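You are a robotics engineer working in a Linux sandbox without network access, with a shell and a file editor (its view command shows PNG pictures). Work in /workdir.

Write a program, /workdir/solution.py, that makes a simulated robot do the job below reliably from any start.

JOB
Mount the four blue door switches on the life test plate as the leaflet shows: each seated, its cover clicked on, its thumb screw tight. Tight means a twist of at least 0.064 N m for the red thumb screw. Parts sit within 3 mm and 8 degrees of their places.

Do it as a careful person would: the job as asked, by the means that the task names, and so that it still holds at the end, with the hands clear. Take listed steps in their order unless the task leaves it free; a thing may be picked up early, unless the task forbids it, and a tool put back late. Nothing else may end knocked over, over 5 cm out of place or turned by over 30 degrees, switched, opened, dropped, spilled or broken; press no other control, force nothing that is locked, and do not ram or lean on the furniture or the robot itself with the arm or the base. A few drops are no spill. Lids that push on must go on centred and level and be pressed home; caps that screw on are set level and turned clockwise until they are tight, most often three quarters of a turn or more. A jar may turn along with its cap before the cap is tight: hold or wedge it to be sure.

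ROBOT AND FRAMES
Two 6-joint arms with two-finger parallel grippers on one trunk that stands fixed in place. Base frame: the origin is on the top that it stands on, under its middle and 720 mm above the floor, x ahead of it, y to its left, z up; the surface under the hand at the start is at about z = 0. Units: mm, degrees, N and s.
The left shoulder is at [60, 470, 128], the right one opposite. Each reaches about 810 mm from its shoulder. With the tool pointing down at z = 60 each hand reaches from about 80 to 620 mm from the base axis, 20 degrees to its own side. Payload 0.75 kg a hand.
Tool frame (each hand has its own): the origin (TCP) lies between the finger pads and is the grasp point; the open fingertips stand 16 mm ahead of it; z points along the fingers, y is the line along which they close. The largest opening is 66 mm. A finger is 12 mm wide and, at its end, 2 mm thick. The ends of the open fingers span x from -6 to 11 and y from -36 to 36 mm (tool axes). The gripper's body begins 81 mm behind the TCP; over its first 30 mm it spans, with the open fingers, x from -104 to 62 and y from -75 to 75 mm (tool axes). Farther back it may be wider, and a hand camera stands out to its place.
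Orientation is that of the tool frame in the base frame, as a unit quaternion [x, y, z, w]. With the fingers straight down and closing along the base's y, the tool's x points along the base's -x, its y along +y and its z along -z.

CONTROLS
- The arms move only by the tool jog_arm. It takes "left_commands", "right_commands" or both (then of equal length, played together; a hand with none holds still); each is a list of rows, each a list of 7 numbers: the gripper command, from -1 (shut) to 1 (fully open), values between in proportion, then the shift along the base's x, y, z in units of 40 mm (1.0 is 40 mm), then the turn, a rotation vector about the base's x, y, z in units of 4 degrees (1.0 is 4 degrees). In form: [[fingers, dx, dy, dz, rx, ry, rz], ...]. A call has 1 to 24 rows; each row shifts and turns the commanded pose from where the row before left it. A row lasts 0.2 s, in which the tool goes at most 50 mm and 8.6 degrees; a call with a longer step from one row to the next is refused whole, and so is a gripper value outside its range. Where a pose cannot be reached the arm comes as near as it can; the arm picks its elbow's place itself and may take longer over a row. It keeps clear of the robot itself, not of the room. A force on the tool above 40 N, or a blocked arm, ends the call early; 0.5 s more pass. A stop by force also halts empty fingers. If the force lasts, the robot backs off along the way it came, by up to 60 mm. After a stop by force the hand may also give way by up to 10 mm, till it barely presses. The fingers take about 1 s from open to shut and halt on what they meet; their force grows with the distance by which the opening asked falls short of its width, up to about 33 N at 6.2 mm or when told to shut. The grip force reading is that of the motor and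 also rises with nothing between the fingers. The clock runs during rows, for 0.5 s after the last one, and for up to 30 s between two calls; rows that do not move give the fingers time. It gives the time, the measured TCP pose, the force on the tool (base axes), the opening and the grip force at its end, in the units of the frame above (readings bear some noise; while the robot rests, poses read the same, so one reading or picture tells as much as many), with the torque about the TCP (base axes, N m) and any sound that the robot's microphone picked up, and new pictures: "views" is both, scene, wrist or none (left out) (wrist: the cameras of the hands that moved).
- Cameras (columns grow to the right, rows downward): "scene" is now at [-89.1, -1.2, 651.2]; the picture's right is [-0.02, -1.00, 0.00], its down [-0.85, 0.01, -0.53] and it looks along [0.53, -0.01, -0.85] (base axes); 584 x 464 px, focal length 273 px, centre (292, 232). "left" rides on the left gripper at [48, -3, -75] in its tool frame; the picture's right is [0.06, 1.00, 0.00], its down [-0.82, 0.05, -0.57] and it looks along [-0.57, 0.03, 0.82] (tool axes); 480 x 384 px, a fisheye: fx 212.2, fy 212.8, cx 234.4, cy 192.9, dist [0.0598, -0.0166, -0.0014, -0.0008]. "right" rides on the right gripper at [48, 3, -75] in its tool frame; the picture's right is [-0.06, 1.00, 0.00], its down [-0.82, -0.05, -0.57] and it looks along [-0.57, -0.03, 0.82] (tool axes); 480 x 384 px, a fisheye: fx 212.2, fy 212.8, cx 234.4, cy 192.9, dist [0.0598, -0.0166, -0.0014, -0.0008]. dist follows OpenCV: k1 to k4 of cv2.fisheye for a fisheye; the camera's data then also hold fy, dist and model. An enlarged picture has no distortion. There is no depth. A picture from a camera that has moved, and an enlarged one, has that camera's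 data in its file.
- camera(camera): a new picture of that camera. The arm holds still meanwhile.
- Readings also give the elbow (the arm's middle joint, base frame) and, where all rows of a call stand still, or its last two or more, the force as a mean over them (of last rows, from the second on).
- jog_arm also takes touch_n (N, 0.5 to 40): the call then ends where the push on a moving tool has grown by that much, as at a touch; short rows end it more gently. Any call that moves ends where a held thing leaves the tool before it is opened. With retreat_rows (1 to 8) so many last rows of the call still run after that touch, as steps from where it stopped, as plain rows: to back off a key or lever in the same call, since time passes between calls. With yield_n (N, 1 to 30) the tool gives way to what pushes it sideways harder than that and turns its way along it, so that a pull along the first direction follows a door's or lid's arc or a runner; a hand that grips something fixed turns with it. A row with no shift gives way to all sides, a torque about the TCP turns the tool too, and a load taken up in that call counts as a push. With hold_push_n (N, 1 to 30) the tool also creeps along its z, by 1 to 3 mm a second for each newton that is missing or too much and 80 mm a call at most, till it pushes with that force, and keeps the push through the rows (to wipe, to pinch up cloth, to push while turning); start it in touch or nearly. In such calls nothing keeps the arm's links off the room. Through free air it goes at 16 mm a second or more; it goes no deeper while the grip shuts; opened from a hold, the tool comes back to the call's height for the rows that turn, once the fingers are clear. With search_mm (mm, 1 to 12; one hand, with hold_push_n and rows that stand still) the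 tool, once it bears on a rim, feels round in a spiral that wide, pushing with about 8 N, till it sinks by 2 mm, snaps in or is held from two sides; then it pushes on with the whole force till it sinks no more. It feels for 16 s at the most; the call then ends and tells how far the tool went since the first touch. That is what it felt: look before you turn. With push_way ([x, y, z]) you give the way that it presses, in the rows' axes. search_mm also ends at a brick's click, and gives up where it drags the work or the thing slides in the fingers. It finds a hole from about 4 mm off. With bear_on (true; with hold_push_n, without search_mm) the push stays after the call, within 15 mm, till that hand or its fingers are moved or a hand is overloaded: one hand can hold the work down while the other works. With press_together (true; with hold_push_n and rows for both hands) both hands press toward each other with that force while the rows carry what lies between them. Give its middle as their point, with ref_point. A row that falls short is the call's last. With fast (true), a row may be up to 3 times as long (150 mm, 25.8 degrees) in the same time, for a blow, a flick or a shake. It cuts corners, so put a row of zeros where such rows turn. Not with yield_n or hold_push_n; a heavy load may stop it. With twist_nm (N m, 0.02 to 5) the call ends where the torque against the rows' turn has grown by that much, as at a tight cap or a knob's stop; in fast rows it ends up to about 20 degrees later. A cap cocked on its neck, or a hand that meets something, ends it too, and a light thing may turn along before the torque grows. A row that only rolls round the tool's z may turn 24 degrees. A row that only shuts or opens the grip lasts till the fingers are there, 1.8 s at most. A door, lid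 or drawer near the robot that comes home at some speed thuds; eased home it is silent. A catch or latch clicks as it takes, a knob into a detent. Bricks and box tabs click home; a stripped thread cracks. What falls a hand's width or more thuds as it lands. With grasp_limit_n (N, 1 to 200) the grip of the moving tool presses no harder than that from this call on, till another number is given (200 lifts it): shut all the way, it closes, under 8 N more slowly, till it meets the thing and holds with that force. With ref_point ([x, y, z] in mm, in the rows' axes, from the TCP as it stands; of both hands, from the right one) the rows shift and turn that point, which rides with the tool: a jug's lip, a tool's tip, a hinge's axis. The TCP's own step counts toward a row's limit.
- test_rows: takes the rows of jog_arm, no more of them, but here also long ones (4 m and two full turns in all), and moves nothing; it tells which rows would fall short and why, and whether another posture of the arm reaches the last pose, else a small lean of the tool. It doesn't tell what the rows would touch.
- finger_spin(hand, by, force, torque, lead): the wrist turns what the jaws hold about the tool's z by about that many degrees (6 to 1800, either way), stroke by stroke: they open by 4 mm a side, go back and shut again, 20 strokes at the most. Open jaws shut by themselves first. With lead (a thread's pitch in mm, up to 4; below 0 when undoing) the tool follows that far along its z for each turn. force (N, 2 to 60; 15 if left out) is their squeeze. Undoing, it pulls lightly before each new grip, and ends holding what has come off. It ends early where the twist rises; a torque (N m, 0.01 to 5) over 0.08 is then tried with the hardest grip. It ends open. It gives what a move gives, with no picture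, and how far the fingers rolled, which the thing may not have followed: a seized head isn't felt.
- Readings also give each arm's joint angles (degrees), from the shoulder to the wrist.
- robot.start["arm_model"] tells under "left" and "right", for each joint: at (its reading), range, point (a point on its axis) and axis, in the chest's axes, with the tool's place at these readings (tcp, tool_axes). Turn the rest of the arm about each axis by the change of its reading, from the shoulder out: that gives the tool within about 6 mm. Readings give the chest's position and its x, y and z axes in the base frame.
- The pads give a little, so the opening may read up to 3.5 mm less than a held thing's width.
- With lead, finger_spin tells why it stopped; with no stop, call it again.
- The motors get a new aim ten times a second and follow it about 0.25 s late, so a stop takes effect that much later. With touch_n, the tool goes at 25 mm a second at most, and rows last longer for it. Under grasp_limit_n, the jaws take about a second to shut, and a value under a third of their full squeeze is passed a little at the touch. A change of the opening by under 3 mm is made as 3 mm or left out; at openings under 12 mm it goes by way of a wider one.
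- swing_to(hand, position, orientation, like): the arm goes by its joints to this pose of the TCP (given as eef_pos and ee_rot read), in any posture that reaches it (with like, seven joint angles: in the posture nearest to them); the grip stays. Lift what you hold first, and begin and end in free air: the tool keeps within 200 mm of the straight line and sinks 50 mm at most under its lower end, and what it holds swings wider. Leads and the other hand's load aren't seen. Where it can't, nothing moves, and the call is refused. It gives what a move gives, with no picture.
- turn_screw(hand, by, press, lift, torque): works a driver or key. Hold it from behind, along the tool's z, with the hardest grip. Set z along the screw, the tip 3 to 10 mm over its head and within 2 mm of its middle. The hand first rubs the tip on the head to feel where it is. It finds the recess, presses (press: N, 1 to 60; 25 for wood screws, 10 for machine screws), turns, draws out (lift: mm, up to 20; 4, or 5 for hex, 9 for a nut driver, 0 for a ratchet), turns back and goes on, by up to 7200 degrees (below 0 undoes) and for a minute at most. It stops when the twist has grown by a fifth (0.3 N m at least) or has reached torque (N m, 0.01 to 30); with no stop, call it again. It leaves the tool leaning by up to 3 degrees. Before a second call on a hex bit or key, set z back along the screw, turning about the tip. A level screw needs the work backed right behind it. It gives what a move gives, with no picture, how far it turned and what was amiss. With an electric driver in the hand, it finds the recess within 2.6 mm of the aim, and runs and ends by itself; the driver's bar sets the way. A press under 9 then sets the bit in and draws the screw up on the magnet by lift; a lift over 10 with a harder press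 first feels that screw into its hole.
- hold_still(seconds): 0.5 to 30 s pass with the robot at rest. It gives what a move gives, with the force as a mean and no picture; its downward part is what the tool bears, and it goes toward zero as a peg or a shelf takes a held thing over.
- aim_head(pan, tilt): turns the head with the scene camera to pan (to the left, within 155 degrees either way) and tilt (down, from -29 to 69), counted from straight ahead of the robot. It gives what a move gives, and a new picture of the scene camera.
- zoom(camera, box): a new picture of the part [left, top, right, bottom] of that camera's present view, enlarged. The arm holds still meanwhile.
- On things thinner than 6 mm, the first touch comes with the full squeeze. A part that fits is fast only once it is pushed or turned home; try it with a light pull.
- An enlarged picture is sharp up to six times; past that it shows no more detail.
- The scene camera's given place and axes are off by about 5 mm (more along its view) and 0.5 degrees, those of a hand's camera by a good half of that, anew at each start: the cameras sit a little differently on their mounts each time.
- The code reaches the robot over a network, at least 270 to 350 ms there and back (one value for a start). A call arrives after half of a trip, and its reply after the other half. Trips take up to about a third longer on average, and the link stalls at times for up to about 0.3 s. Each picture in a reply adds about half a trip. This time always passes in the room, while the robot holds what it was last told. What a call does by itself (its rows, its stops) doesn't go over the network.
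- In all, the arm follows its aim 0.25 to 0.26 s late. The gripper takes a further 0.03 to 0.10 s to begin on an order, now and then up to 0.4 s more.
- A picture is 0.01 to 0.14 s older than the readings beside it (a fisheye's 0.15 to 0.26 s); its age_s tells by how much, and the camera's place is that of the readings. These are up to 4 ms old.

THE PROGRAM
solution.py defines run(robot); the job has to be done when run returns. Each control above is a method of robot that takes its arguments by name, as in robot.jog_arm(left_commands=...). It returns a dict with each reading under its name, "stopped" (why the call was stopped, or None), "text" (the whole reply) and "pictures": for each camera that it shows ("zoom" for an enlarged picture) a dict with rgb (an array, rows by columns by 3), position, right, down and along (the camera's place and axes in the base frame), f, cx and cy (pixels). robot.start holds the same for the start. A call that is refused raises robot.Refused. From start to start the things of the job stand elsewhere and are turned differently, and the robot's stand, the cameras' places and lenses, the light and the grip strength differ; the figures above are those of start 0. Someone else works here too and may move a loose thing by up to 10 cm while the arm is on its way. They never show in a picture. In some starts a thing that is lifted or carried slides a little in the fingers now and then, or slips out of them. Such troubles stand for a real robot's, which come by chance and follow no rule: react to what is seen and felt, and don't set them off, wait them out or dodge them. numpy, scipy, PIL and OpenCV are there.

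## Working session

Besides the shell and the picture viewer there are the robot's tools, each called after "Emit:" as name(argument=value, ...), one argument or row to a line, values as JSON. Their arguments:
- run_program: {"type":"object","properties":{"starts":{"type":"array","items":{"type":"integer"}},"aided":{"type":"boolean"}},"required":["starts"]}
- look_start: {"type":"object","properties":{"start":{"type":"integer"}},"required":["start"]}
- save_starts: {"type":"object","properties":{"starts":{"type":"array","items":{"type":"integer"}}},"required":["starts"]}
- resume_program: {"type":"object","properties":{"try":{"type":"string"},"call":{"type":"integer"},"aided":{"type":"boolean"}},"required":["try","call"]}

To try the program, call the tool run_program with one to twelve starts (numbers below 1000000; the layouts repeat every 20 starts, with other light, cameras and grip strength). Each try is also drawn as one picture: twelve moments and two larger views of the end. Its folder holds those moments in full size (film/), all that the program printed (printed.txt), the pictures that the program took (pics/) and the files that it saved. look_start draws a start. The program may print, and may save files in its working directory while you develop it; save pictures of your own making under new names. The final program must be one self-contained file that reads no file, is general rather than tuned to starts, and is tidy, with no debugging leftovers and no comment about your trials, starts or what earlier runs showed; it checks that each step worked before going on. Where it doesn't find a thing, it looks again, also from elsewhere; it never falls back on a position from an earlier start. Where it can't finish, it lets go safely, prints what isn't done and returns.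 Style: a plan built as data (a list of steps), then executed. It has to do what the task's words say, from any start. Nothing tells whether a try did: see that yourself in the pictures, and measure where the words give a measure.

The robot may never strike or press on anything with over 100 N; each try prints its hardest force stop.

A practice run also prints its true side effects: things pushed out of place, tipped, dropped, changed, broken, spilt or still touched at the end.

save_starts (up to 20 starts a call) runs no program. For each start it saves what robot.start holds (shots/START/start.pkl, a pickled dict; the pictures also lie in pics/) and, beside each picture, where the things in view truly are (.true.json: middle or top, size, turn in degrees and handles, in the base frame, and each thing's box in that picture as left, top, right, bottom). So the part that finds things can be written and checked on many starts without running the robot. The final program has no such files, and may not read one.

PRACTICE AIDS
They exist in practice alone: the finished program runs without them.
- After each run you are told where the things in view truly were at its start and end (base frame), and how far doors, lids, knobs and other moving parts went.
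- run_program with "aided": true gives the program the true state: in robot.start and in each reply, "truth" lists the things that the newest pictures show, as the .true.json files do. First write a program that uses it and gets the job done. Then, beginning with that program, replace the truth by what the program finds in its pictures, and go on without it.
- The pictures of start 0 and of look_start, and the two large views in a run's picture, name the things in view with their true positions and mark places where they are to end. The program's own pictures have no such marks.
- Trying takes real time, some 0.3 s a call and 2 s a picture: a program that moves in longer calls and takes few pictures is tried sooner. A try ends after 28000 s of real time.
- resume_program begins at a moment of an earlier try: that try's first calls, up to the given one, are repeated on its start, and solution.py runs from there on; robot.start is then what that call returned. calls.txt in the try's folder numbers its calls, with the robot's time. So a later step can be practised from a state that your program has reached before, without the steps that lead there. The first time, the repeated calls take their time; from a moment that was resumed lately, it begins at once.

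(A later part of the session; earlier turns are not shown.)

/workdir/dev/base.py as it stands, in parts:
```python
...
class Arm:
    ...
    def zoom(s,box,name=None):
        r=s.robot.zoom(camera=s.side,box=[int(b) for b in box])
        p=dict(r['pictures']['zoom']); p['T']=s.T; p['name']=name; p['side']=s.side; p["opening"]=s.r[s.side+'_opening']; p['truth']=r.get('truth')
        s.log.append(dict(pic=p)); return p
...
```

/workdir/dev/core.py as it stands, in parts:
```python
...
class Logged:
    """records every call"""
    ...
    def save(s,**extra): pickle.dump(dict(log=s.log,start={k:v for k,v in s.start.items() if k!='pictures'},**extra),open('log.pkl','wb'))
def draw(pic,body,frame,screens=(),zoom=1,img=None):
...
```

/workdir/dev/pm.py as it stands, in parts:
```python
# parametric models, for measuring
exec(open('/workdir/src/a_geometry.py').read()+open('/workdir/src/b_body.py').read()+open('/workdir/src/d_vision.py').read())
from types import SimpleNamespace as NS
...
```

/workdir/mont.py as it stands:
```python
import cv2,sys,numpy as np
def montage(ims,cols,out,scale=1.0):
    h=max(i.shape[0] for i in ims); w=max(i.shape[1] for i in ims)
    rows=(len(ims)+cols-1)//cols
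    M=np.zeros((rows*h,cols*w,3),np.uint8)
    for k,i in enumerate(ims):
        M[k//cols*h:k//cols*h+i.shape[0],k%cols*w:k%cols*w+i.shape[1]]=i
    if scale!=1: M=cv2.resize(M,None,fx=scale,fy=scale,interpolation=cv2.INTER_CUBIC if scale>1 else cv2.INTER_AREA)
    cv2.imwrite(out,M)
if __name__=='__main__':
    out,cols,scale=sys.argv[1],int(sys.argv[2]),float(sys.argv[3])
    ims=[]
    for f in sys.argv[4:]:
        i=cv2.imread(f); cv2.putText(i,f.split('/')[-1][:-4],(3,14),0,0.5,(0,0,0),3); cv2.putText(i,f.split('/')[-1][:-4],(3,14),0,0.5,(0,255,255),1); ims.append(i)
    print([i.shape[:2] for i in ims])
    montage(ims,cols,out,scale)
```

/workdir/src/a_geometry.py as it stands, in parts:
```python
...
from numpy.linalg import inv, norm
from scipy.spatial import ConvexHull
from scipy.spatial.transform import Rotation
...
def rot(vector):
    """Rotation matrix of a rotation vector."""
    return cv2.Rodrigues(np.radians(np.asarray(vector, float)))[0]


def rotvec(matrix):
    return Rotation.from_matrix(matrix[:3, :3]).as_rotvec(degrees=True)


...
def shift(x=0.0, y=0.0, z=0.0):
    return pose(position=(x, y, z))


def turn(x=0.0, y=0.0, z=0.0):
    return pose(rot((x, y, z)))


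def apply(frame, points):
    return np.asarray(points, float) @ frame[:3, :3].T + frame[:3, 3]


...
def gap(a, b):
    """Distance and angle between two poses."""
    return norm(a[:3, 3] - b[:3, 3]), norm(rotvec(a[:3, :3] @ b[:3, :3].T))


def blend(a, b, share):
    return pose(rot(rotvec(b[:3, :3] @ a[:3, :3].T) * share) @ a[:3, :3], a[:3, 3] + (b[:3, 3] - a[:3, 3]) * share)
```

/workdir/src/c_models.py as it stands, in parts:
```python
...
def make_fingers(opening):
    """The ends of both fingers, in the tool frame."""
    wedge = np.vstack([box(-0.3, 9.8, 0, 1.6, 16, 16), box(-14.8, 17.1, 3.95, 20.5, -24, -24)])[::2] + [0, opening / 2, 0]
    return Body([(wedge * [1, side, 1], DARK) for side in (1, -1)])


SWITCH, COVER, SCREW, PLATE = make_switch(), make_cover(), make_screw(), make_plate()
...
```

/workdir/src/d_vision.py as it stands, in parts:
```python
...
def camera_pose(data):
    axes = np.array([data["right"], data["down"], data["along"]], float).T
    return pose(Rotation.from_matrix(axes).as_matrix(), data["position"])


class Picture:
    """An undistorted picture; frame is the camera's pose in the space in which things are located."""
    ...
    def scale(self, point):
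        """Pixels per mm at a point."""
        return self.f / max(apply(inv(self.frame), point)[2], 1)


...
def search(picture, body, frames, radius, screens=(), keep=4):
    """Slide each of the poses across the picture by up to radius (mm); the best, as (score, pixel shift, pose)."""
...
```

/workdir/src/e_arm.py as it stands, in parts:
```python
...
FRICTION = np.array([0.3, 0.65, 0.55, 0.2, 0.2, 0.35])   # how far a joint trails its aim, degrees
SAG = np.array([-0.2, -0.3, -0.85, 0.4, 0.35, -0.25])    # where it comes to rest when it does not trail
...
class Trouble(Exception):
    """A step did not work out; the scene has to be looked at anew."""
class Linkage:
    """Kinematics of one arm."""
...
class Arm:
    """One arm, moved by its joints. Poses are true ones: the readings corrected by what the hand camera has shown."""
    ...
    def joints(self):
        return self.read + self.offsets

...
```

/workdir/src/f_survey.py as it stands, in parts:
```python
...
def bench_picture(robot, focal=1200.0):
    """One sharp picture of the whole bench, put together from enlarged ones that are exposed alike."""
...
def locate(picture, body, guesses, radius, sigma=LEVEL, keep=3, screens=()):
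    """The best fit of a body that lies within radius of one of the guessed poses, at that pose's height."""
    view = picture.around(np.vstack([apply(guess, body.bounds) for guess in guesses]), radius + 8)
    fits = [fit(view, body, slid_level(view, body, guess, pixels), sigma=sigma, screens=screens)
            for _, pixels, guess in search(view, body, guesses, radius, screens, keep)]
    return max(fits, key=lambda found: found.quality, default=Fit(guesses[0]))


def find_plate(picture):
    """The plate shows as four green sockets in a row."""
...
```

```bash
cd /workdir; cat src/e_arm.py dev/core.py solution.py
```

```text
# ---------------------------------------------------------------- the arms

UPPER_ARM, FOREARM, HAND, ELBOW_BEND = 305.94, 300.0, 199.7, 11.31
JOINT_LOW = np.array([-30, -60, 22, -120, 14, -168])     # the range that the plans keep to
JOINT_HIGH = np.array([75.3, 66, 160, 120, 121, 168])
FRICTION = np.array([0.3, 0.65, 0.55, 0.2, 0.2, 0.35])   # how far a joint trails its aim, degrees
SAG = np.array([-0.2, -0.3, -0.85, 0.4, 0.35, -0.25])    # where it comes to rest when it does not trail
DOWN = turn(y=180)


class Trouble(Exception):
    """A step did not work out; the scene has to be looked at anew."""


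class Linkage:
    """Kinematics of one arm."""

    def __init__(self, side):
        self.sign = 1 if side == "right" else -1
        self.shoulder = np.array([60.0, -470 * self.sign, 128])

    def links(self, joints):
        """The frames at the shoulder, the elbow, the wrist and the tool."""
        a, b, c, d, e, f = joints
        shoulder = shift(*self.shoulder) @ turn(z=self.sign * a)
        elbow = shoulder @ turn(y=b + ELBOW_BEND) @ shift(z=UPPER_ARM) @ turn(y=c - ELBOW_BEND)
        wrist = elbow @ shift(z=FOREARM) @ turn(z=self.sign * d) @ turn(y=e)
        return shoulder, elbow, wrist, wrist @ turn(z=self.sign * f) @ shift(z=HAND)

    def tool(self, joints):
        return self.links(joints)[3]

    def solve(self, tools):
        """Joint angles for a tool pose, or for an array of them."""
        x, y, z = np.moveaxis(tools[..., :3, 3] - HAND * tools[..., :3, 2] - self.shoulder, -1, 0)
        heading, out = np.arctan2(y, x), np.hypot(x, y)
        bend = np.arccos(np.clip((out ** 2 + z ** 2 - UPPER_ARM ** 2 - FOREARM ** 2) / (2 * UPPER_ARM * FOREARM), -1, 1))
        lean = np.arctan2(out, z) - np.arctan2(FOREARM * np.sin(bend), UPPER_ARM + FOREARM * np.cos(bend))
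        forearm = Rotation.from_euler("ZY", np.stack([heading, lean + bend], -1)).as_matrix()
        rest = np.swapaxes(forearm, -1, -2) @ tools[..., :3, :3]
        angles = [self.sign * heading, lean, bend, self.sign * np.arctan2(rest[..., 1, 2], rest[..., 0, 2]),
                  np.arccos(np.clip(rest[..., 2, 2], -1, 1)), self.sign * np.arctan2(rest[..., 2, 1], -rest[..., 2, 0])]
        return np.degrees(np.stack(angles, -1)) + [0, -ELBOW_BEND, ELBOW_BEND, 0, 0, 0]

    def jacobian(self, joints, point):
        """Shift of a point that rides with the tool (mm) and turn of the tool (degrees), per degree of each joint."""
        shoulder, elbow, wrist, _ = self.links(joints)
        hinges = ((shoulder, 2, self.sign), (shoulder, 1, 1), (elbow, 1, 1), (elbow, 2, self.sign), (wrist, 1, 1), (wrist, 2, self.sign))
        axes = np.array([sign * frame[:3, axis] for frame, axis, sign in hinges])
        levers = np.array([point - frame[:3, 3] for frame, _, _ in hinges])
        return np.c_[np.radians(np.cross(axes, levers)), axes].T


class Arm:
    """One arm, moved by its joints. Poses are true ones: the readings corrected by what the hand camera has shown."""

    def __init__(self, robot, side):
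        self.robot, self.side, self.linkage = robot, side, Linkage(side)
        self.offsets = np.zeros(6)
        self.take(robot.start)
        self.aim, self.grip = self.read, 1.0
        self.stated_mount = inv(self.linkage.tool(self.read)) @ camera_pose(robot.start["pictures"][side])
        self.mount = self.stated_mount
        self.lag = np.c_[SAG, FRICTION]
        self.doubt = np.tile(np.diag([0.3 ** 2, 0.15 ** 2]), (6, 1, 1))

    def take(self, reply):
        self.reply = reply
        rotation = Rotation.from_quat(reply[self.side + "_ee_rot"]).as_matrix()
        self.read = self.linkage.solve(pose(rotation, reply[self.side + "_eef_pos"]))
        self.opening = reply[self.side + "_opening"]

    @property
    def joints(self):
        return self.read + self.offsets

    @property
    def pose(self):
        return self.linkage.tool(self.joints)

    def between(self, start, end, mm=36.0, degrees=7.5):
        """Joint angles at even steps from start to end, each short enough for a row."""
        count = 1
        while True:
            steps = [start + (end - start) * k / count for k in range(count + 1)]
            tools = [self.linkage.tool(step) for step in steps]
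            excess = max(np.max(np.array(gap(a, b)) / (mm, degrees)) for a, b in zip(tools, tools[1:]))
            if excess <= 1 and np.abs(end - start).max() < 1.5 * degrees * count:
                return steps[1:]
            count = max(count + 1, int(count * excess))

    def rows(self, aims):
        tools = [self.linkage.tool(aim) for aim in [self.aim, *aims]]
        return [[self.grip, *((b[:3, 3] - a[:3, 3]) / 40).tolist(), *(rotvec(b[:3, :3] @ a[:3, :3].T) / 4).tolist()]
                for a, b in zip(tools, tools[1:])]

    def play(self, aims, **options):
        """Send the motors through these aims, a row each."""
        for first in range(0, len(aims), 24):
            batch = aims[first:first + 24]
            self.take(self.robot.jog_arm(**{self.side + "_commands": self.rows(batch)}, **options))
            self.aim = batch[-1]
            if self.reply["stopped"] or "out of reach" in self.reply["text"]:
                self.aim = self.read + SAG
                raise Trouble(f"the {self.side} arm was held up ({self.reply['stopped'] or 'out of reach'})")

    def move(self, *goals, mm=36.0, degrees=7.5, learn=True):
        """Go through tool poses, allowing for the joints' sag and friction."""
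        aims, start, before = [self.aim], self.read, self.read
        for goal in goals:
            wanted = self.linkage.solve(goal) - self.offsets
            way = np.clip((wanted - start) / 0.06, -1, 1)
            aims += self.between(aims[-1], wanted + self.lag[:, 0] + way * self.lag[:, 1], mm, degrees)
            start = wanted
        self.play(aims[1:])
        if learn:
            self.learn_lag(way, np.abs(self.read - before))

    def learn_lag(self, way, travelled):
        for k in np.flatnonzero(np.abs(way) == 1):
            self.doubt[k] += np.diag([0.06 ** 2 + (0.02 * min(travelled[k], 15)) ** 2, 0.02 ** 2])
            row = np.array([1, way[k]])
            gain = self.doubt[k] @ row / (row @ self.doubt[k] @ row + 0.07 ** 2)
            self.lag[k] += gain * np.clip(self.aim[k] - self.read[k] - row @ self.lag[k], -1, 1)
            self.doubt[k] -= np.outer(gain, row @ self.doubt[k])
        self.lag[:, 1] = np.clip(self.lag[:, 1], 0.05, 1.1)

    def set_opening(self, opening, **options):
        self.grip = float(np.clip(opening / 33 - 1, -1, 1))
        self.play([self.aim], **options)

    def look(self, points, least=30):
        """An enlarged picture of the hand camera that takes in these points."""
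        lens = self.robot.start["pictures"][self.side]
        local = apply(inv(self.pose @ self.mount), points)
        local[:, 2] = np.maximum(local[:, 2], 0.4 * norm(local, axis=1))
        matrix = np.array([[lens["f"], 0, lens["cx"]], [0, lens["fy"], lens["cy"]], [0, 0, 1]])
        pixels = cv2.fisheye.distortPoints((local[:, :2] / local[:, 2:])[None], matrix, np.array(lens["dist"], float))[0]
        half = np.clip(np.ptp(pixels, axis=0).max() / 2, least, 130)
        middle = np.clip((pixels.min(0) + pixels.max(0)) / 2, half + 20, np.array(lens["rgb"].shape[1::-1]) - half - 20)
        data = self.robot.zoom(camera=self.side, box=np.r_[middle - half, middle + half].round().astype(int).tolist())["pictures"]["zoom"]
        self.read = self.linkage.solve(camera_pose(data) @ inv(self.stated_mount))
        return Picture.of(data, self.pose @ self.mount)
import glob as _g
for _f in sorted(_g.glob('/workdir/src/[a-y]_*.py')): exec(compile(open(_f).read(),_f,'exec'))
import pickle,sys,time
np.set_printoptions(precision=2,suppress=True,linewidth=200)
class Logged:
    """records every call"""
    def __init__(s,robot): s._r=robot; s.log=[]; s.start=robot.start; s.Refused=robot.Refused; s.tag=None
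    def __getattr__(s,name):
        def call(**kw):
            r=getattr(s._r,name)(**kw); s.log.append(dict(call=name,kw=kw,tag=s.tag,r={k:v for k,v in r.items() if k!='pictures'},pic={k:{a:b for a,b in v.items() if a!='rgb'} for k,v in r.get('pictures',{}).items()})); return r
        return call
    def save(s,**extra): pickle.dump(dict(log=s.log,start={k:v for k,v in s.start.items() if k!='pictures'},**extra),open('log.pkl','wb'))
def draw(pic,body,frame,screens=(),zoom=1,img=None):
    im=cv2.resize(np.clip(pic.rgb,0,255).astype(np.uint8)[...,::-1],None,fx=zoom,fy=zoom,interpolation=cv2.INTER_CUBIC) if img is None else img
    t=Trace(pic,body,frame,screens)
    if len(t.index)<2: return im
    t.match(frame,1.5*t.tolerance)
    for p,g,o,s,l in zip(t.pixels,t.tangent,t.offset,t.strength,t.body.length[t.index]):
        c=(0,255,0) if abs(o)<t.tolerance and s>.25 else (0,255,255) if s>.25 and abs(o)<2*t.tolerance else (255,0,255)
        h=g*min(l*t.scale*.25,2.5)
        a=((p-h+.5)*zoom-.5)*16; b=((p+h+.5)*zoom-.5)*16
        cv2.line(im,tuple(a.astype(int)),tuple(b.astype(int)),c,1,cv2.LINE_AA,4)
    return im
def loadpic(path):
    import json
    d=json.load(open(path[:-4]+'.json')); d['rgb']=cv2.imread(path)[...,::-1]; return d
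def pk(P): return (P.rgb,P.f,P.centre,P.frame)
import sys; sys.path.insert(0,'/workdir/dev')
from core import *
def run(robot):
    robot=Logged(robot); out={}
    try: go(robot,out)
    finally: robot.save(**out)
def rest(A):
    return A.linkage.solve(shift(250,A.linkage.shoulder[1],220)@DOWN)
def park(A):
    q=rest(A); mid=q.copy(); mid[0]=A.joints[0]
    A.move(A.linkage.tool(mid),A.linkage.tool(q))
def go(robot,out):
    L,R=Arm(robot,'left'),Arm(robot,'right'); rng=np.random.default_rng(1)
    for A in (L,R): park(A)
    robot.aim_head(pan=0,tilt=62)
    P=bench_picture(robot); out['bench']=pk(P)
    f=find_plate(P); out['plate']=f.frame; print('plate',f.frame[:3,3],rotvec(f.frame),round(f.quality,2)); F=f.frame
    out['fingers']=[]; out['views']=[]
    for A in (L,R):
        A.play([A.aim]*2)
        P=A.look(box(-5,15,-48,48,-15,25)@A.pose[:3,:3].T+A.pose[:3,3]); out['fingers'].append((A.side,A.opening,A.read,A.mount,pk(P)))
        n=0
        while n<7:
            tgt=apply(F,[10,rng.uniform(-70,70) if A is L else rng.uniform(-80,0),25])
            Rm=turn(z=rng.uniform(-180,180))@DOWN@turn(y=rng.uniform(-30,35))@turn(x=rng.uniform(-15,15))
            T=shift(*tgt)@Rm@shift(z=-rng.uniform(70,100)); V=T.copy(); V[2,3]=140; q=A.linkage.solve(np.array([T,V]))
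            if (q<JOINT_LOW).any() or (q>JOINT_HIGH).any() or apply(T,[-104,0,-100])[0]>F[0,3]+180 or T[2,3]<80: continue
            U=A.pose; U[2,3]=max(U[2,3],140)
            if n and (A.linkage.solve(U)>JOINT_HIGH+2).any(): U=A.pose
            A.move(U,V,T)
            P=A.look(apply(A.pose,box(-30,70,-60,60,50,50)),least=80); n+=1
            out['views'].append((A.side,A.read,A.mount,pk(P)))
        A.move(V); park(A)
```

View /workdir/start0/pics/000_scene.png

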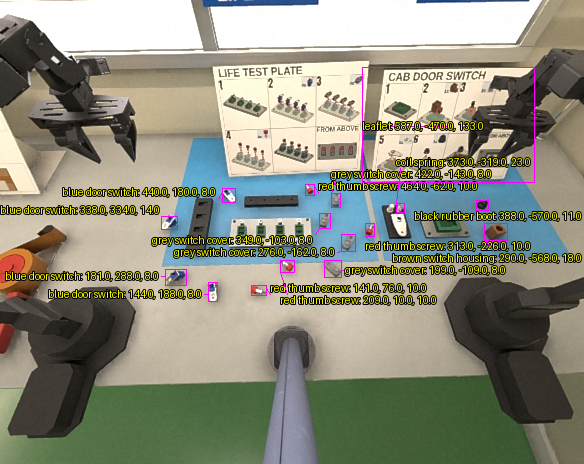

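```bash
cd /workdir; ls runs; ls runs/008_start0/pics | head -50; cat dev/cal2.py; python3 -c "
import json
d=json.load(open('shots/0/pics/000_scene.true.json')) if __import__('os').path.exists('shots/0/pics/000_scene.true.json') else None
print(json.dumps(d)[:3000])
"; ls shots/0 shots/0/pics
```

```text
002_start0
003_start0
004_start0
005_start0
006_start0
006_start3
007_start0
007_start3
008_start0
009_start0
009_start12
009_start16
009_start3
009_start5
009_start9
010_start0
011_start0
012_start0
013_start1
013_start13
013_start15
013_start16
013_start2
013_start4
013_start5
013_start7
000_left.json
000_left.png
000_right.json
000_right.png
000_scene.json
000_scene.png
002_scene.json
002_scene.png
007_zoom.json
007_zoom.png
012_zoom.json
012_zoom.png
017_zoom.json
017_zoom.png
022_zoom.json
022_zoom.png
028_zoom.json
028_zoom.png
034_zoom.json
034_zoom.png
040_zoom.json
040_zoom.png
045_zoom.json
045_zoom.png
046_scene.json
046_scene.png
051_zoom.json
051_zoom.png
057_zoom.json
057_zoom.png
062_zoom.json
062_zoom.png
067_zoom.json
067_zoom.png
072_zoom.json
072_zoom.png
077_zoom.json
077_zoom.png
082_zoom.json
082_zoom.png
088_zoom.json
088_zoom.png
093_zoom.json
093_zoom.png
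098_zoom.json
098_zoom.png
102_zoom.json
102_zoom.png
107_zoom.json
107_zoom.png
import sys,glob; sys.path.insert(0,'/workdir/dev')
from core import *
from scipy.optimize import least_squares
res=pickle.load(open('/workdir/dev/cal1.pkl','rb'))
def grav(L,q):
    s,e,w,t=L.links(q); pts=[(0.6,(s[:3,3]+e[:3,3])/2,2),(0.7,(e[:3,3]+w[:3,3])/2,4),(0.65,apply(t,[-12,0,-115]),6)]
    tau=np.zeros(6)
    for m,p,n in pts: tau[:n]+=(-9.81*m*L.jacobian(q,p)[2]*57.3/1000)[:n]
    return tau
def resid(L,V,x,F,flex):
    out=[]
    for side,read,X,ql,I,fr in V:
        q=read+x[:6]+flex*grav(L,read); T=L.tool(q)@shift(*x[6:9])@pose(rot(x[9:12])); G=T@X
        c=apply(inv(F),T[:3,3]+T[:3,2]*60)
        out.append(np.r_[apply(G,c)-apply(F,c),rotvec(G@inv(F))])
    return np.array(out)
W=np.array([1,1,1,3,3,3.])/.4
for name,ms,fl in (('offsets',0.01,0),('offsets+mount',1,0),('+flex',1,1)):
    allr=[]; print(name)
    for n,(V,Fs,F0) in res.items():
        for side in ('left','right'):
            v=[a for a in V if a[0]==side]
            if len(v)<5: continue
            L=Linkage(side)
            def f(x): return np.r_[(resid(L,v,x,F0,x[12:18]*fl)*W).ravel(),x[:6]/2.5,x[6:9]/.7/ms,x[9:12]/.3/ms,x[12:18]/[1,.2,.3,3,1,3]]
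            x=least_squares(f,np.zeros(18)).x; r=resid(L,v,x,F0,x[12:18]*fl); allr.append(r)
            if ms==1: print(n,side[0],x[:6],x[6:9],x[9:12],x[13:18] if fl else '','rms',np.sqrt((r[:,:3]**2).sum(1).mean()).round(2))
    print('rms',np.sqrt((np.vstack(allr)**2).mean(0)))
for n in (15,1,4):
    V,Fs,F0=res[n]; v=[a for a in V if a[0]=='left']; L=Linkage('left')
    def f(x): return np.r_[(resid(L,v,x,F0,0)*W).ravel(),x[:6]/2.5,x[6:9]/.7,x[9:12]/.3]
    x=least_squares(f,np.zeros(12)).x
    for a,r in zip(v,resid(L,v,x,F0,0)): print(n,'%.2f'%a[3],a[1].round(),r, 'dq',L.solve(F0@inv(a[2]))-a[1])
print('free plate')
for n,(V,Fs,F0) in res.items():
    for side in ('left','right'):
        v=[a for a in V if a[0]==side]
        if len(v)<5: continue
        L=Linkage(side); G=lambda x:shift(*x[12:15])@F0@pose(rot(x[15:18]))
        def f(x): return np.r_[(resid(L,v,x,G(x),0)*W).ravel(),x[:6]/2.5,x[6:9]/.7,x[9:12]/.3,x[12:15]/6,x[15:18]/.7]
        x=least_squares(f,np.zeros(18)).x; r=resid(L,v,x,G(x),0); print(n,side[0],x[:6],x[6:9],x[12:15],x[15:18],'rms',np.sqrt((r[:,:3]**2).sum(1).mean()).round(2))
{"time_s": 0.0, "things": [{"name": "blue door switch", "centre": [144.0, 188.0, 8.0], "size": [45.0, 18.0, 28.0], "yaw": -172.0, "tilt": 29, "foot_top_z": [-15.0, 31.0], "box": [208, 282, 217, 301]}, {"name": "blue door switch", "centre": [338.0, 334.0, 14.0], "size": [45.0, 18.0, 28.0], "yaw": 157.0, "tilt": 0, "foot_top_z": [0.0, 28.0], "box": [161, 216, 177, 229]}, {"name": "blue door switch", "centre": [440.0, 180.0, 8.0], "size": [45.0, 18.0, 28.0], "yaw": -134.0, "tilt": 29, "foot_top_z": [-15.0, 31.0], "box": [222, 188, 235, 202]}, {"name": "blue door switch", "centre": [181.0, 288.0, 8.0], "size": [45.0, 18.0, 28.0], "yaw": 122.0, "tilt": 29, "foot_top_z": [-15.0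, 31.0], "box": [165, 269, 186, 285]}, {"name": "grey switch cover", "centre": [349.0, -103.0, 8.0], "size": [50.0, 22.0, 15.0], "yaw": -22.0, "tilt": 0, "foot_top_z": [0.0, 15.0], "box": [319, 213, 330, 228]}, {"name": "red thumb screw", "centre": [464.0, -62.0, 10.0], "size": [20.0, 20.0, 37.0], "yaw": 23.0, "tilt": 90, "foot_top_z": [0.0, 20.0], "box": [305, 184, 314, 195]}, {"name": "grey switch cover", "centre": [199.0, -109.0, 8.0], "size": [50.0, 22.0, 15.0], "yaw": 41.0, "tilt": 0, "foot_top_z": [0.0, 15.0], "box": [324, 260, 341, 277]}, {"name": "red thumb screw", "centre": [313.0, -226.0, 10.0], "size": [20.0, 20.0, 37.0], "yaw": -30.0, "tilt": 90, "foot_top_z": [0.0, 20.0], "box": [365, 223, 374, 236]}, {"name": "grey switch cover", "centre": [422.0, -143.0, 8.0], "size": [50.0, 22.0, 15.0], "yaw": -11.0, "tilt": 0, "foot_top_z": [0.0, 15.0], "box": [331, 193, 340, 207]}, {"name": "red thumb screw", "centre": [141.0, 76.0, 10.0], "size": [20.0, 20.0, 37.0], "yaw": -107.0, "tilt": 90, "foot_top_z": [0.0, 20.0], "box": [251, 285, 266, 295]}, {"name": "grey switch cover", "centre": [276.0, -162.0, 8.0], "size": [50.0, 22.0, 15.0], "yaw": -32.0, "tilt": 0, "foot_top_z": [0.0, 15.0], "box": [341, 234, 355, 251]}, {"name": "red thumb screw", "centre": [209.0, 10.0, 10.0], "size": [20.0, 20.0, 37.0], "yaw": 51.0, "tilt": 90, "foot_top_z": [0.0, 20.0], "box": [280, 260, 294, 272]}, {"name": "black rubber boot", "centre": [388.0, -570.0, 11.0], "size": [26.0, 26.0, 22.0], "yaw": -90.0, "tilt": 0, "foot_top_z": [0.0, 22.0], "box": [476, 200, 488, 210]}, {"name": "leaflet", "centre": [587.0, -470.0, 133.0], "size": [420.0, 193.0, 265.0], "yaw": -90.0, "tilt": 0, "foot_top_z": [0.0, 265.0], "box": [362, 67, 534, 182]}, {"name": "coil spring", "centre": [373.0, -319.0, 23.0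], "size": [14.0, 14.0, 25.0], "yaw": -90.0, "tilt": 0, "foot_top_z": [10.0, 35.0], "box": [396, 203, 404, 212]}, {"name": "brown switch housing", "centre": [290.0, -568.0, 18.0], "size": [44.0, 28.0, 36.0], "yaw": -78.0, "tilt": 0, "foot_top_z": [0.0, 36.0], "box": [484, 223, 507, 240]}]}
shots/0:
pics
start.pkl

shots/0/pics:
000_left.json
000_left.png
000_left.true.json
000_right.json
000_right.png
000_right.true.json
000_scene.json
000_scene.png
000_scene.true.json
```

```bash
cd /workdir; ls runs/00[2-7]_start0/pics | head -120 | tr '\n' ' '; python3 mont.py pics/m_ref.png 4 0.75 runs/008_start0/pics/0{07,12,22,34,45,51,62,72,82,88,93,98}_zoom.png
```

```text
runs/002_start0/pics: 000_left.json 000_left.png 000_right.json 000_right.png 000_scene.json 000_scene.png 001_zoom.json 001_zoom.png 002_zoom.json 002_zoom.png 003_zoom.json 003_zoom.png 004_zoom.json 004_zoom.png 005_zoom.json 005_zoom.png 006_zoom.json 006_zoom.png 007_zoom.json 007_zoom.png 008_zoom.json 008_zoom.png 009_zoom.json 009_zoom.png 010_zoom.json 010_zoom.png  runs/003_start0/pics: 000_left.json 000_left.png 000_right.json 000_right.png 000_scene.json 000_scene.png 063_left.json 063_left.png 064_zoom.json 064_zoom.png 065_zoom.json 065_zoom.png 066_zoom.json 066_zoom.png 068_zoom.json 068_zoom.png  runs/004_start0/pics: 000_left.json 000_left.png 000_right.json 000_right.png 000_scene.json 000_scene.png 003_zoom.json 003_zoom.png  runs/005_start0/pics: 000_left.json 000_left.png 000_right.json 000_right.png 000_scene.json 000_scene.png 003_zoom.json 003_zoom.png 009_zoom.json 009_zoom.png 014_zoom.json 014_zoom.png 019_zoom.json 019_zoom.png 024_zoom.json 024_zoom.png 029_zoom.json 029_zoom.png 034_zoom.json 034_zoom.png 039_zoom.json 039_zoom.png 044_zoom.json 044_zoom.png 049_zoom.json 049_zoom.png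 054_zoom.json 054_zoom.png 059_zoom.json 059_zoom.png 064_zoom.json 064_zoom.png 068_zoom.json 068_zoom.png 074_zoom.json 074_zoom.png 079_zoom.json 079_zoom.png 084_zoom.json 084_zoom.png 089_zoom.json 089_zoom.png 133_zoom.json 133_zoom.png 138_zoom.json 138_zoom.png 143_zoom.json 143_zoom.png 147_zoom.json 147_zoom.png 152_zoom.json 152_zoom.png  runs/006_start0/pics: 000_left.json 000_left.png 000_right.json 000_right.png 000_scene.json 000_scene.png 003_zoom.json 003_zoom.png 006_zoom.json [(480, 480), (480, 480), (480, 480), (480, 480), (480, 480), (480, 480), (480, 480), (480, 480), (480, 480), (480, 480), (480, 480), (480, 480)]
```

View /workdir/pics/m_ref.png

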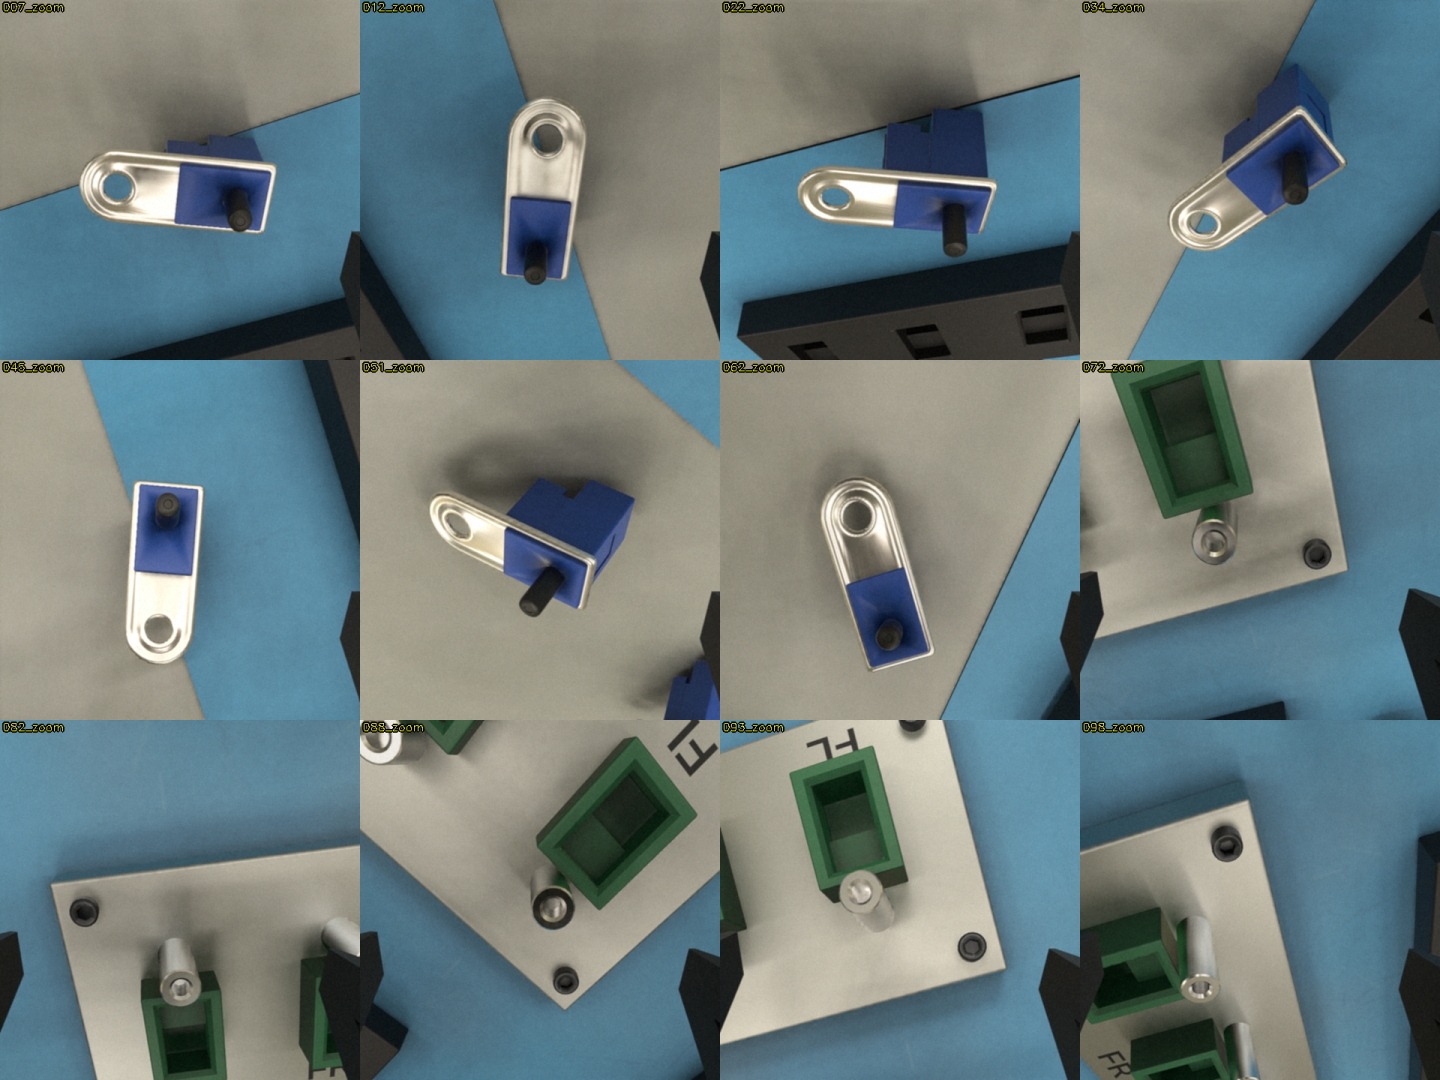

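```bash
cd /workdir; python3 mont.py pics/m_ref2.png 3 0.8 runs/002_start0/pics/00{1,2,3,4,5,6}_zoom.png
```

```text
[(464, 584), (464, 584), (464, 584), (464, 584), (464, 584), (464, 584)]
```

View /workdir/pics/m_ref2.png

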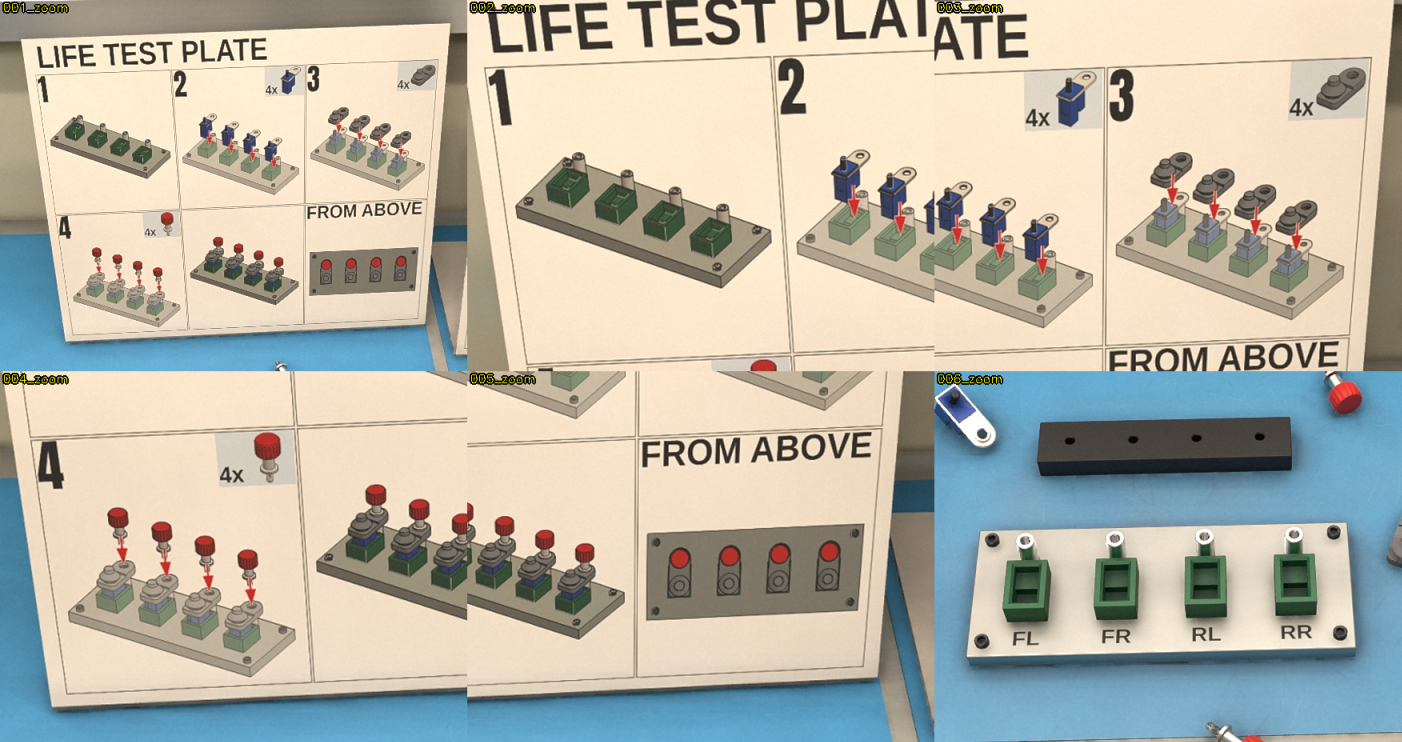

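```bash
cd /workdir; python3 - <<'EOF'
import re
p='src/c_models.py'; s=open(p).read()
s=s.replace("box(-0.3, 9.8, 0, 1.6, 16, 16), box(-14.8, 17.1, 3.95, 20.5, -24, -24)","box(-1.7, 8.4, 0, 1.6, 16, 16), box(-16.2, 15.7, 3.95, 20.5, -24, -24)")
open(p,'w').write(s)
p='src/a_geometry.py'; s=open(p).read()
s=s.replace("from scipy.spatial import ConvexHull","from scipy.optimize import least_squares\nfrom scipy.spatial import ConvexHull")
s=s.replace('''def apply(frame, points):''','''def twist(values):
    """The pose given by a shift and a rotation vector."""
    return pose(rot(values[3:]), values[:3])


def apply(frame, points):''')
open(p,'w').write(s)
p='src/e_arm.py'; s=open(p).read()
i=s.index('class Arm:')
s=s[:i]+'''class Arm:
    """One arm, moved by its joints. Poses are true ones: the readings corrected by what the hand camera has shown."""

    def __init__(self, robot, side):
        self.robot, self.side, self.linkage = robot, side, Linkage(side)
        self.lens = robot.start["pictures"][side]
        self.take(robot.start)
        self.aim, self.grip = self.read, 1.0
        self.stated_mount = inv(self.linkage.tool(self.read)) @ camera_pose(self.lens)
        self.measured_mount = self.stated_mount
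        self.sightings = []
        self.adopt(np.zeros(18))
        self.lag = np.c_[SAG, FRICTION]
        self.doubt = np.tile(np.diag([0.3 ** 2, 0.15 ** 2]), (6, 1, 1))

    def take(self, reply):
        self.reply = reply
        rotation = Rotation.from_quat(reply[self.side + "_ee_rot"]).as_matrix()
        self.read = self.linkage.solve(pose(rotation, reply[self.side + "_eef_pos"]))
        self.opening = reply[self.side + "_opening"]

    def adopt(self, errors):
        """Take these as the errors of the joints' readings, of the arm's stand and of its camera's mount."""
        self.errors, self.offsets = errors, errors[:6]
        self.base = shift(*BENCH_MIDDLE) @ twist(errors[6:12]) @ shift(*-BENCH_MIDDLE)
        self.mount = twist(errors[12:]) @ self.measured_mount

    def calibrate(self, seen, known):
        """Refit the errors with one more sighting of a fixture whose pose is known."""
        self.sightings.append((self.read, inv(self.pose @ self.mount) @ seen @ inv(known)))

        def misses(errors):
            self.adopt(errors)
            rows = [errors / ERROR_SPREAD]
            for read, view in self.sightings:
                tool = self.tool(read)
                error, spot = tool @ self.mount @ view, apply(tool, (0, 0, 50))
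                rows.append(np.r_[(apply(error, spot) - spot) / 0.4, rotvec(error) / 0.2])
            return np.concatenate(rows)

        self.adopt(least_squares(misses, self.errors, method="lm", x_scale=ERROR_SPREAD, xtol=1e-4, ftol=1e-4).x)

    def tool(self, read):
        return self.base @ self.linkage.tool(read + self.offsets)

    def solve(self, tools):
        """The readings at which the tool has these poses."""
        return self.linkage.solve(inv(self.base) @ tools) - self.offsets

    @property
    def pose(self):
        return self.tool(self.read)

    @property
    def fingers(self):
        return make_fingers(self.opening), self.pose

    def between(self, start, end, mm=36.0, degrees=7.5):
        """Joint angles at even steps from start to end, each short enough for a row."""
        count = 1
        while True:
            steps = [start + (end - start) * k / count for k in range(count + 1)]
            tools = [self.linkage.tool(step) for step in steps]
            excess = max(np.max(np.array(gap(a, b)) / (mm, degrees)) for a, b in zip(tools, tools[1:]))
            if excess <= 1 and np.abs(end - start).max() < 1.5 * degrees * count:
                return steps[1:]
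            count = max(count + 1, int(count * excess))

    def rows(self, aims):
        tools = [self.linkage.tool(aim) for aim in [self.aim, *aims]]
        return [[self.grip, *((b[:3, 3] - a[:3, 3]) / 40).tolist(), *(rotvec(b[:3, :3] @ a[:3, :3].T) / 4).tolist()]
                for a, b in zip(tools, tools[1:])]

    def play(self, aims, **options):
        """Send the motors through these aims, a row each."""
        for first in range(0, len(aims), 24):
            batch = aims[first:first + 24]
            self.take(self.robot.jog_arm(**{self.side + "_commands": self.rows(batch)}, **options))
            self.aim = batch[-1]
            if self.reply["stopped"] or "out of reach" in self.reply["text"]:
                self.aim = self.read + SAG
                raise Trouble(f"the {self.side} arm was held up ({self.reply['stopped'] or 'out of reach'})")

    def aim_for(self, wanted, start):
        """Where the motors must aim for the joints to come from start to rest at wanted, and which way each turns."""
        way = np.clip((wanted - start) / 0.06, -1, 1)
        return wanted + self.lag[:, 0] + way * self.lag[:, 1], way

    def learn_lag(self, way, travelled):
        for k in np.flatnonzero(np.abs(way) == 1):
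            self.doubt[k] += np.diag([0.06 ** 2 + (0.02 * min(travelled[k], 15)) ** 2, 0.02 ** 2])
            row = np.array([1, way[k]])
            gain = self.doubt[k] @ row / (row @ self.doubt[k] @ row + 0.07 ** 2)
            self.lag[k] += gain * np.clip(self.aim[k] - self.read[k] - row @ self.lag[k], -1, 1)
            self.doubt[k] -= np.outer(gain, row @ self.doubt[k])
        self.lag[:, 1] = np.clip(self.lag[:, 1], 0.05, 1.1)

    def move(self, *goals, mm=36.0, degrees=7.5):
        """Go through tool poses in free air."""
        aims, start, before = [self.aim], self.read, self.read
        for wanted in self.solve(np.array(goals)):
            aim, way = self.aim_for(wanted, start)
            aims += self.between(aims[-1], aim, mm, degrees)
            start = wanted
        self.play(aims[1:])
        self.learn_lag(way, np.abs(self.read - before))

    def glide(self, goal, mm=5.0, learn=True):
        """Go to a near pose in a straight line, taking up the joints' friction at once."""
        start, before = self.pose, self.read
        distance, angle = gap(start, goal)
        count = int(max(distance / mm, angle / (0.6 * mm))) + 1
        path = self.solve(np.array([blend(start, goal, k / count) for k in range(count + 1)]))
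        aims = [self.aim_for(wanted, last if count > 1 and np.all(wanted != path[-1]) else before)[0] for last, wanted in zip(path, path[1:])]
        way = self.aim_for(path[-1], before)[1]
        aims = [wanted + self.lag[:, 0] + way * self.lag[:, 1] * (0.8 if k == 0 else 1) for k, wanted in enumerate(path)]
        self.play(self.between(self.aim, aims[0]) + aims[1:])
        if learn:
            self.learn_lag(way, np.abs(self.read - before))

    def settle(self, goal, within=0.5, tries=3):
        for _ in range(tries):
            distance, angle = gap(self.pose, goal)
            if distance < within and angle < within:
                break
            self.glide(goal)

    def set_opening(self, opening, **options):
        self.grip = float(np.clip(opening / 33 - 1, -1, 1))
        self.play([self.aim], **options)

    def look(self, points, least=30):
        """An enlarged picture of the hand camera that takes in these points."""
        local = apply(inv(self.pose @ self.mount), points)
        local[:, 2] = np.maximum(local[:, 2], 0.4 * norm(local, axis=1))
        matrix = np.array([[self.lens["f"], 0, self.lens["cx"]], [0, self.lens["fy"], self.lens["cy"]], [0, 0, 1]])
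        pixels = cv2.fisheye.distortPoints((local[:, :2] / local[:, 2:])[None], matrix, np.array(self.lens["dist"], float))[0]
        half = np.clip(np.ptp(pixels, axis=0).max() / 2, least, 130)
        middle = np.clip((pixels.min(0) + pixels.max(0)) / 2, half + 20, np.array(self.lens["rgb"].shape[1::-1]) - half - 20)
        data = self.robot.zoom(camera=self.side, box=np.r_[middle - half, middle + half].round().astype(int).tolist())["pictures"]["zoom"]
        self.read = self.linkage.solve(camera_pose(data) @ inv(self.stated_mount))
        return Picture.of(data, self.pose @ self.mount)

    def measure_mount(self):
        """Find where the camera truly sits by the fingertips in its picture."""
        fingers, frame = self.fingers
        picture = self.look(apply(frame, box(-5, 15, -48, 48, -15, 25)))
        _, pixels, _ = search(picture, fingers, [frame], 10)[0]
        middle = apply(frame, fingers.middle)
        guess = shift(*picture.frame[:3, :2] @ pixels / picture.scale(middle)) @ frame
        found = fit(picture, fingers, guess, sigma=(5, 5, 5, 0.15, 0.15, 0.15))
        if found.quality > 0.4:
            self.measured_mount = inv(found.frame) @ picture.frame
            self.adopt(self.errors)
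        return found.quality
'''
s=s.replace('DOWN = turn(y=180)\n','''ERROR_SPREAD = np.array([1.5, 0.8, 0.8, 3, 2, 2.5, 6, 6, 6, 0.7, 0.7, 0.7, 0.5, 0.5, 0.5, 0.3, 0.3, 0.3])
BENCH_MIDDLE = np.array([280.0, 50, 0])
DOWN = turn(y=180)
''')
s=s.replace("        aims = [self.aim_for(wanted, last if count > 1 and np.all(wanted != path[-1]) else before)[0] for last, wanted in zip(path, path[1:])]\n","")
open(p,'w').write(s)
EOF
cat >> dev/core.py <<'EOF'
def checkpoint(robot,name,**state):
    arms=[v for v in state.values() if isinstance(v,Arm)]
    for a in arms: a.robot=None
    pickle.dump({k:(('arm',v.__dict__) if isinstance(v,Arm) else v) for k,v in state.items()},open(name+'.pkl','wb'))
    for a in arms: a.robot=robot
    print('checkpoint',name,'after call',len(robot.log))
def restore(robot,path):
    st=pickle.load(open(path,'rb'))
    for k,v in st.items():
        if isinstance(v,tuple) and v and isinstance(v[0],str) and v[0]=='arm':
            a=Arm.__new__(Arm); a.__dict__.update(v[1]); a.robot=robot; st[k]=a
    return st
_n=[0]
def show(name,pic,*items,screens=()):
    im=None
    for k,(b,f) in enumerate(items): im=draw(pic,b,f,[s for s in list(screens)+list(items) if s[0] is not b],img=im)
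    if im is None: im=pic.rgb[...,::-1]
    _n[0]+=1; cv2.imwrite('o%02d_%s.png'%(_n[0],name),im)
def tw(T): return np.r_[T[:3,3],rotvec(T)]
def st(A,name=''):
    r=A.reply; print(name,'pos',A.pose[:3,3],'F',np.array(r[A.side+'_contact_force']),'open',A.opening,'g',r[A.side+'_grasp_force'],'lag',A.aim-A.read, [l for l in r['text'].split('\n') if 'sound' in l.lower() or 'click' in l.lower() or 'thud' in l.lower()] or '')
EOF
cat > solution.py <<'EOF'
import sys; sys.path.insert(0,'/workdir/dev')
from core import *
def run(robot):
    robot=Logged(robot); out={}
    try: go(robot,out)
    finally: robot.save(**out)
def rest(A):
    return A.solve(shift(250,A.linkage.shoulder[1],220)@DOWN)
def park(A):
    q=rest(A); mid=q.copy(); mid[0]=A.read[0]
    A.move(A.tool(mid),A.tool(q))
def sight(A,F,first=False,screens=()):
    P=A.look(apply(A.pose,box(-30,70,-60,60,50,50)),least=80)
    sc=[A.fingers,*screens]
    if first: f=locate(P,PLATE,[F@turn(z=a) for a in (-5,-2.5,0,2.5,5)],30,sigma=(30,30,30,6,6,6),screens=sc)
    else: f=locate(P,PLATE,[F],14,sigma=(10,10,10,3,3,3),screens=sc,keep=1)
    f=fit(P,PLATE,f.frame,spread=1.5,screens=sc)
    print('plate',round(f.quality,2),tw(inv(F)@f.frame)); show('plate',P,(PLATE,f.frame),screens=sc)
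    if f.quality>.4: A.calibrate(f.frame,F)
    return f
def go(robot,out):
    L,R=Arm(robot,'left'),Arm(robot,'right')
    for A in (L,R): park(A)
    robot.aim_head(pan=0,tilt=62)
    P=bench_picture(robot)
    f=find_plate(P); F=shift(*f.frame[:2,3])@turn(z=rotvec(f.frame)[2]); print('plate',tw(f.frame))
    for A in (L,R):
        print('mount',A.measure_mount(),tw(A.mount@inv(A.stated_mount)))
        views=[(0,0,0,40),(-70,20,0,-20),(70,-10,10,0),(180,10,-10,30)] if A is L else [(0,0,0,-70),(70,20,0,-60),(140,0,10,-70),(-50,15,0,-70)]
        for k,(yaw,pitch,roll,y) in enumerate(views):
            T=shift(*apply(F,[10,y,25]))@turn(z=yaw)@DOWN@turn(y=pitch)@turn(x=roll)@shift(z=-85)
            print(A.solve(T))
            A.move(T); A.play([A.aim]); sight(A,F,k==0); print(A.errors)
        if A is R: park(A)
        else: A.move(shift(300,200,150)@DOWN)
    checkpoint(robot,'cal',L=L,R=R,F=F)
EOF
```

```text
(no output)
```

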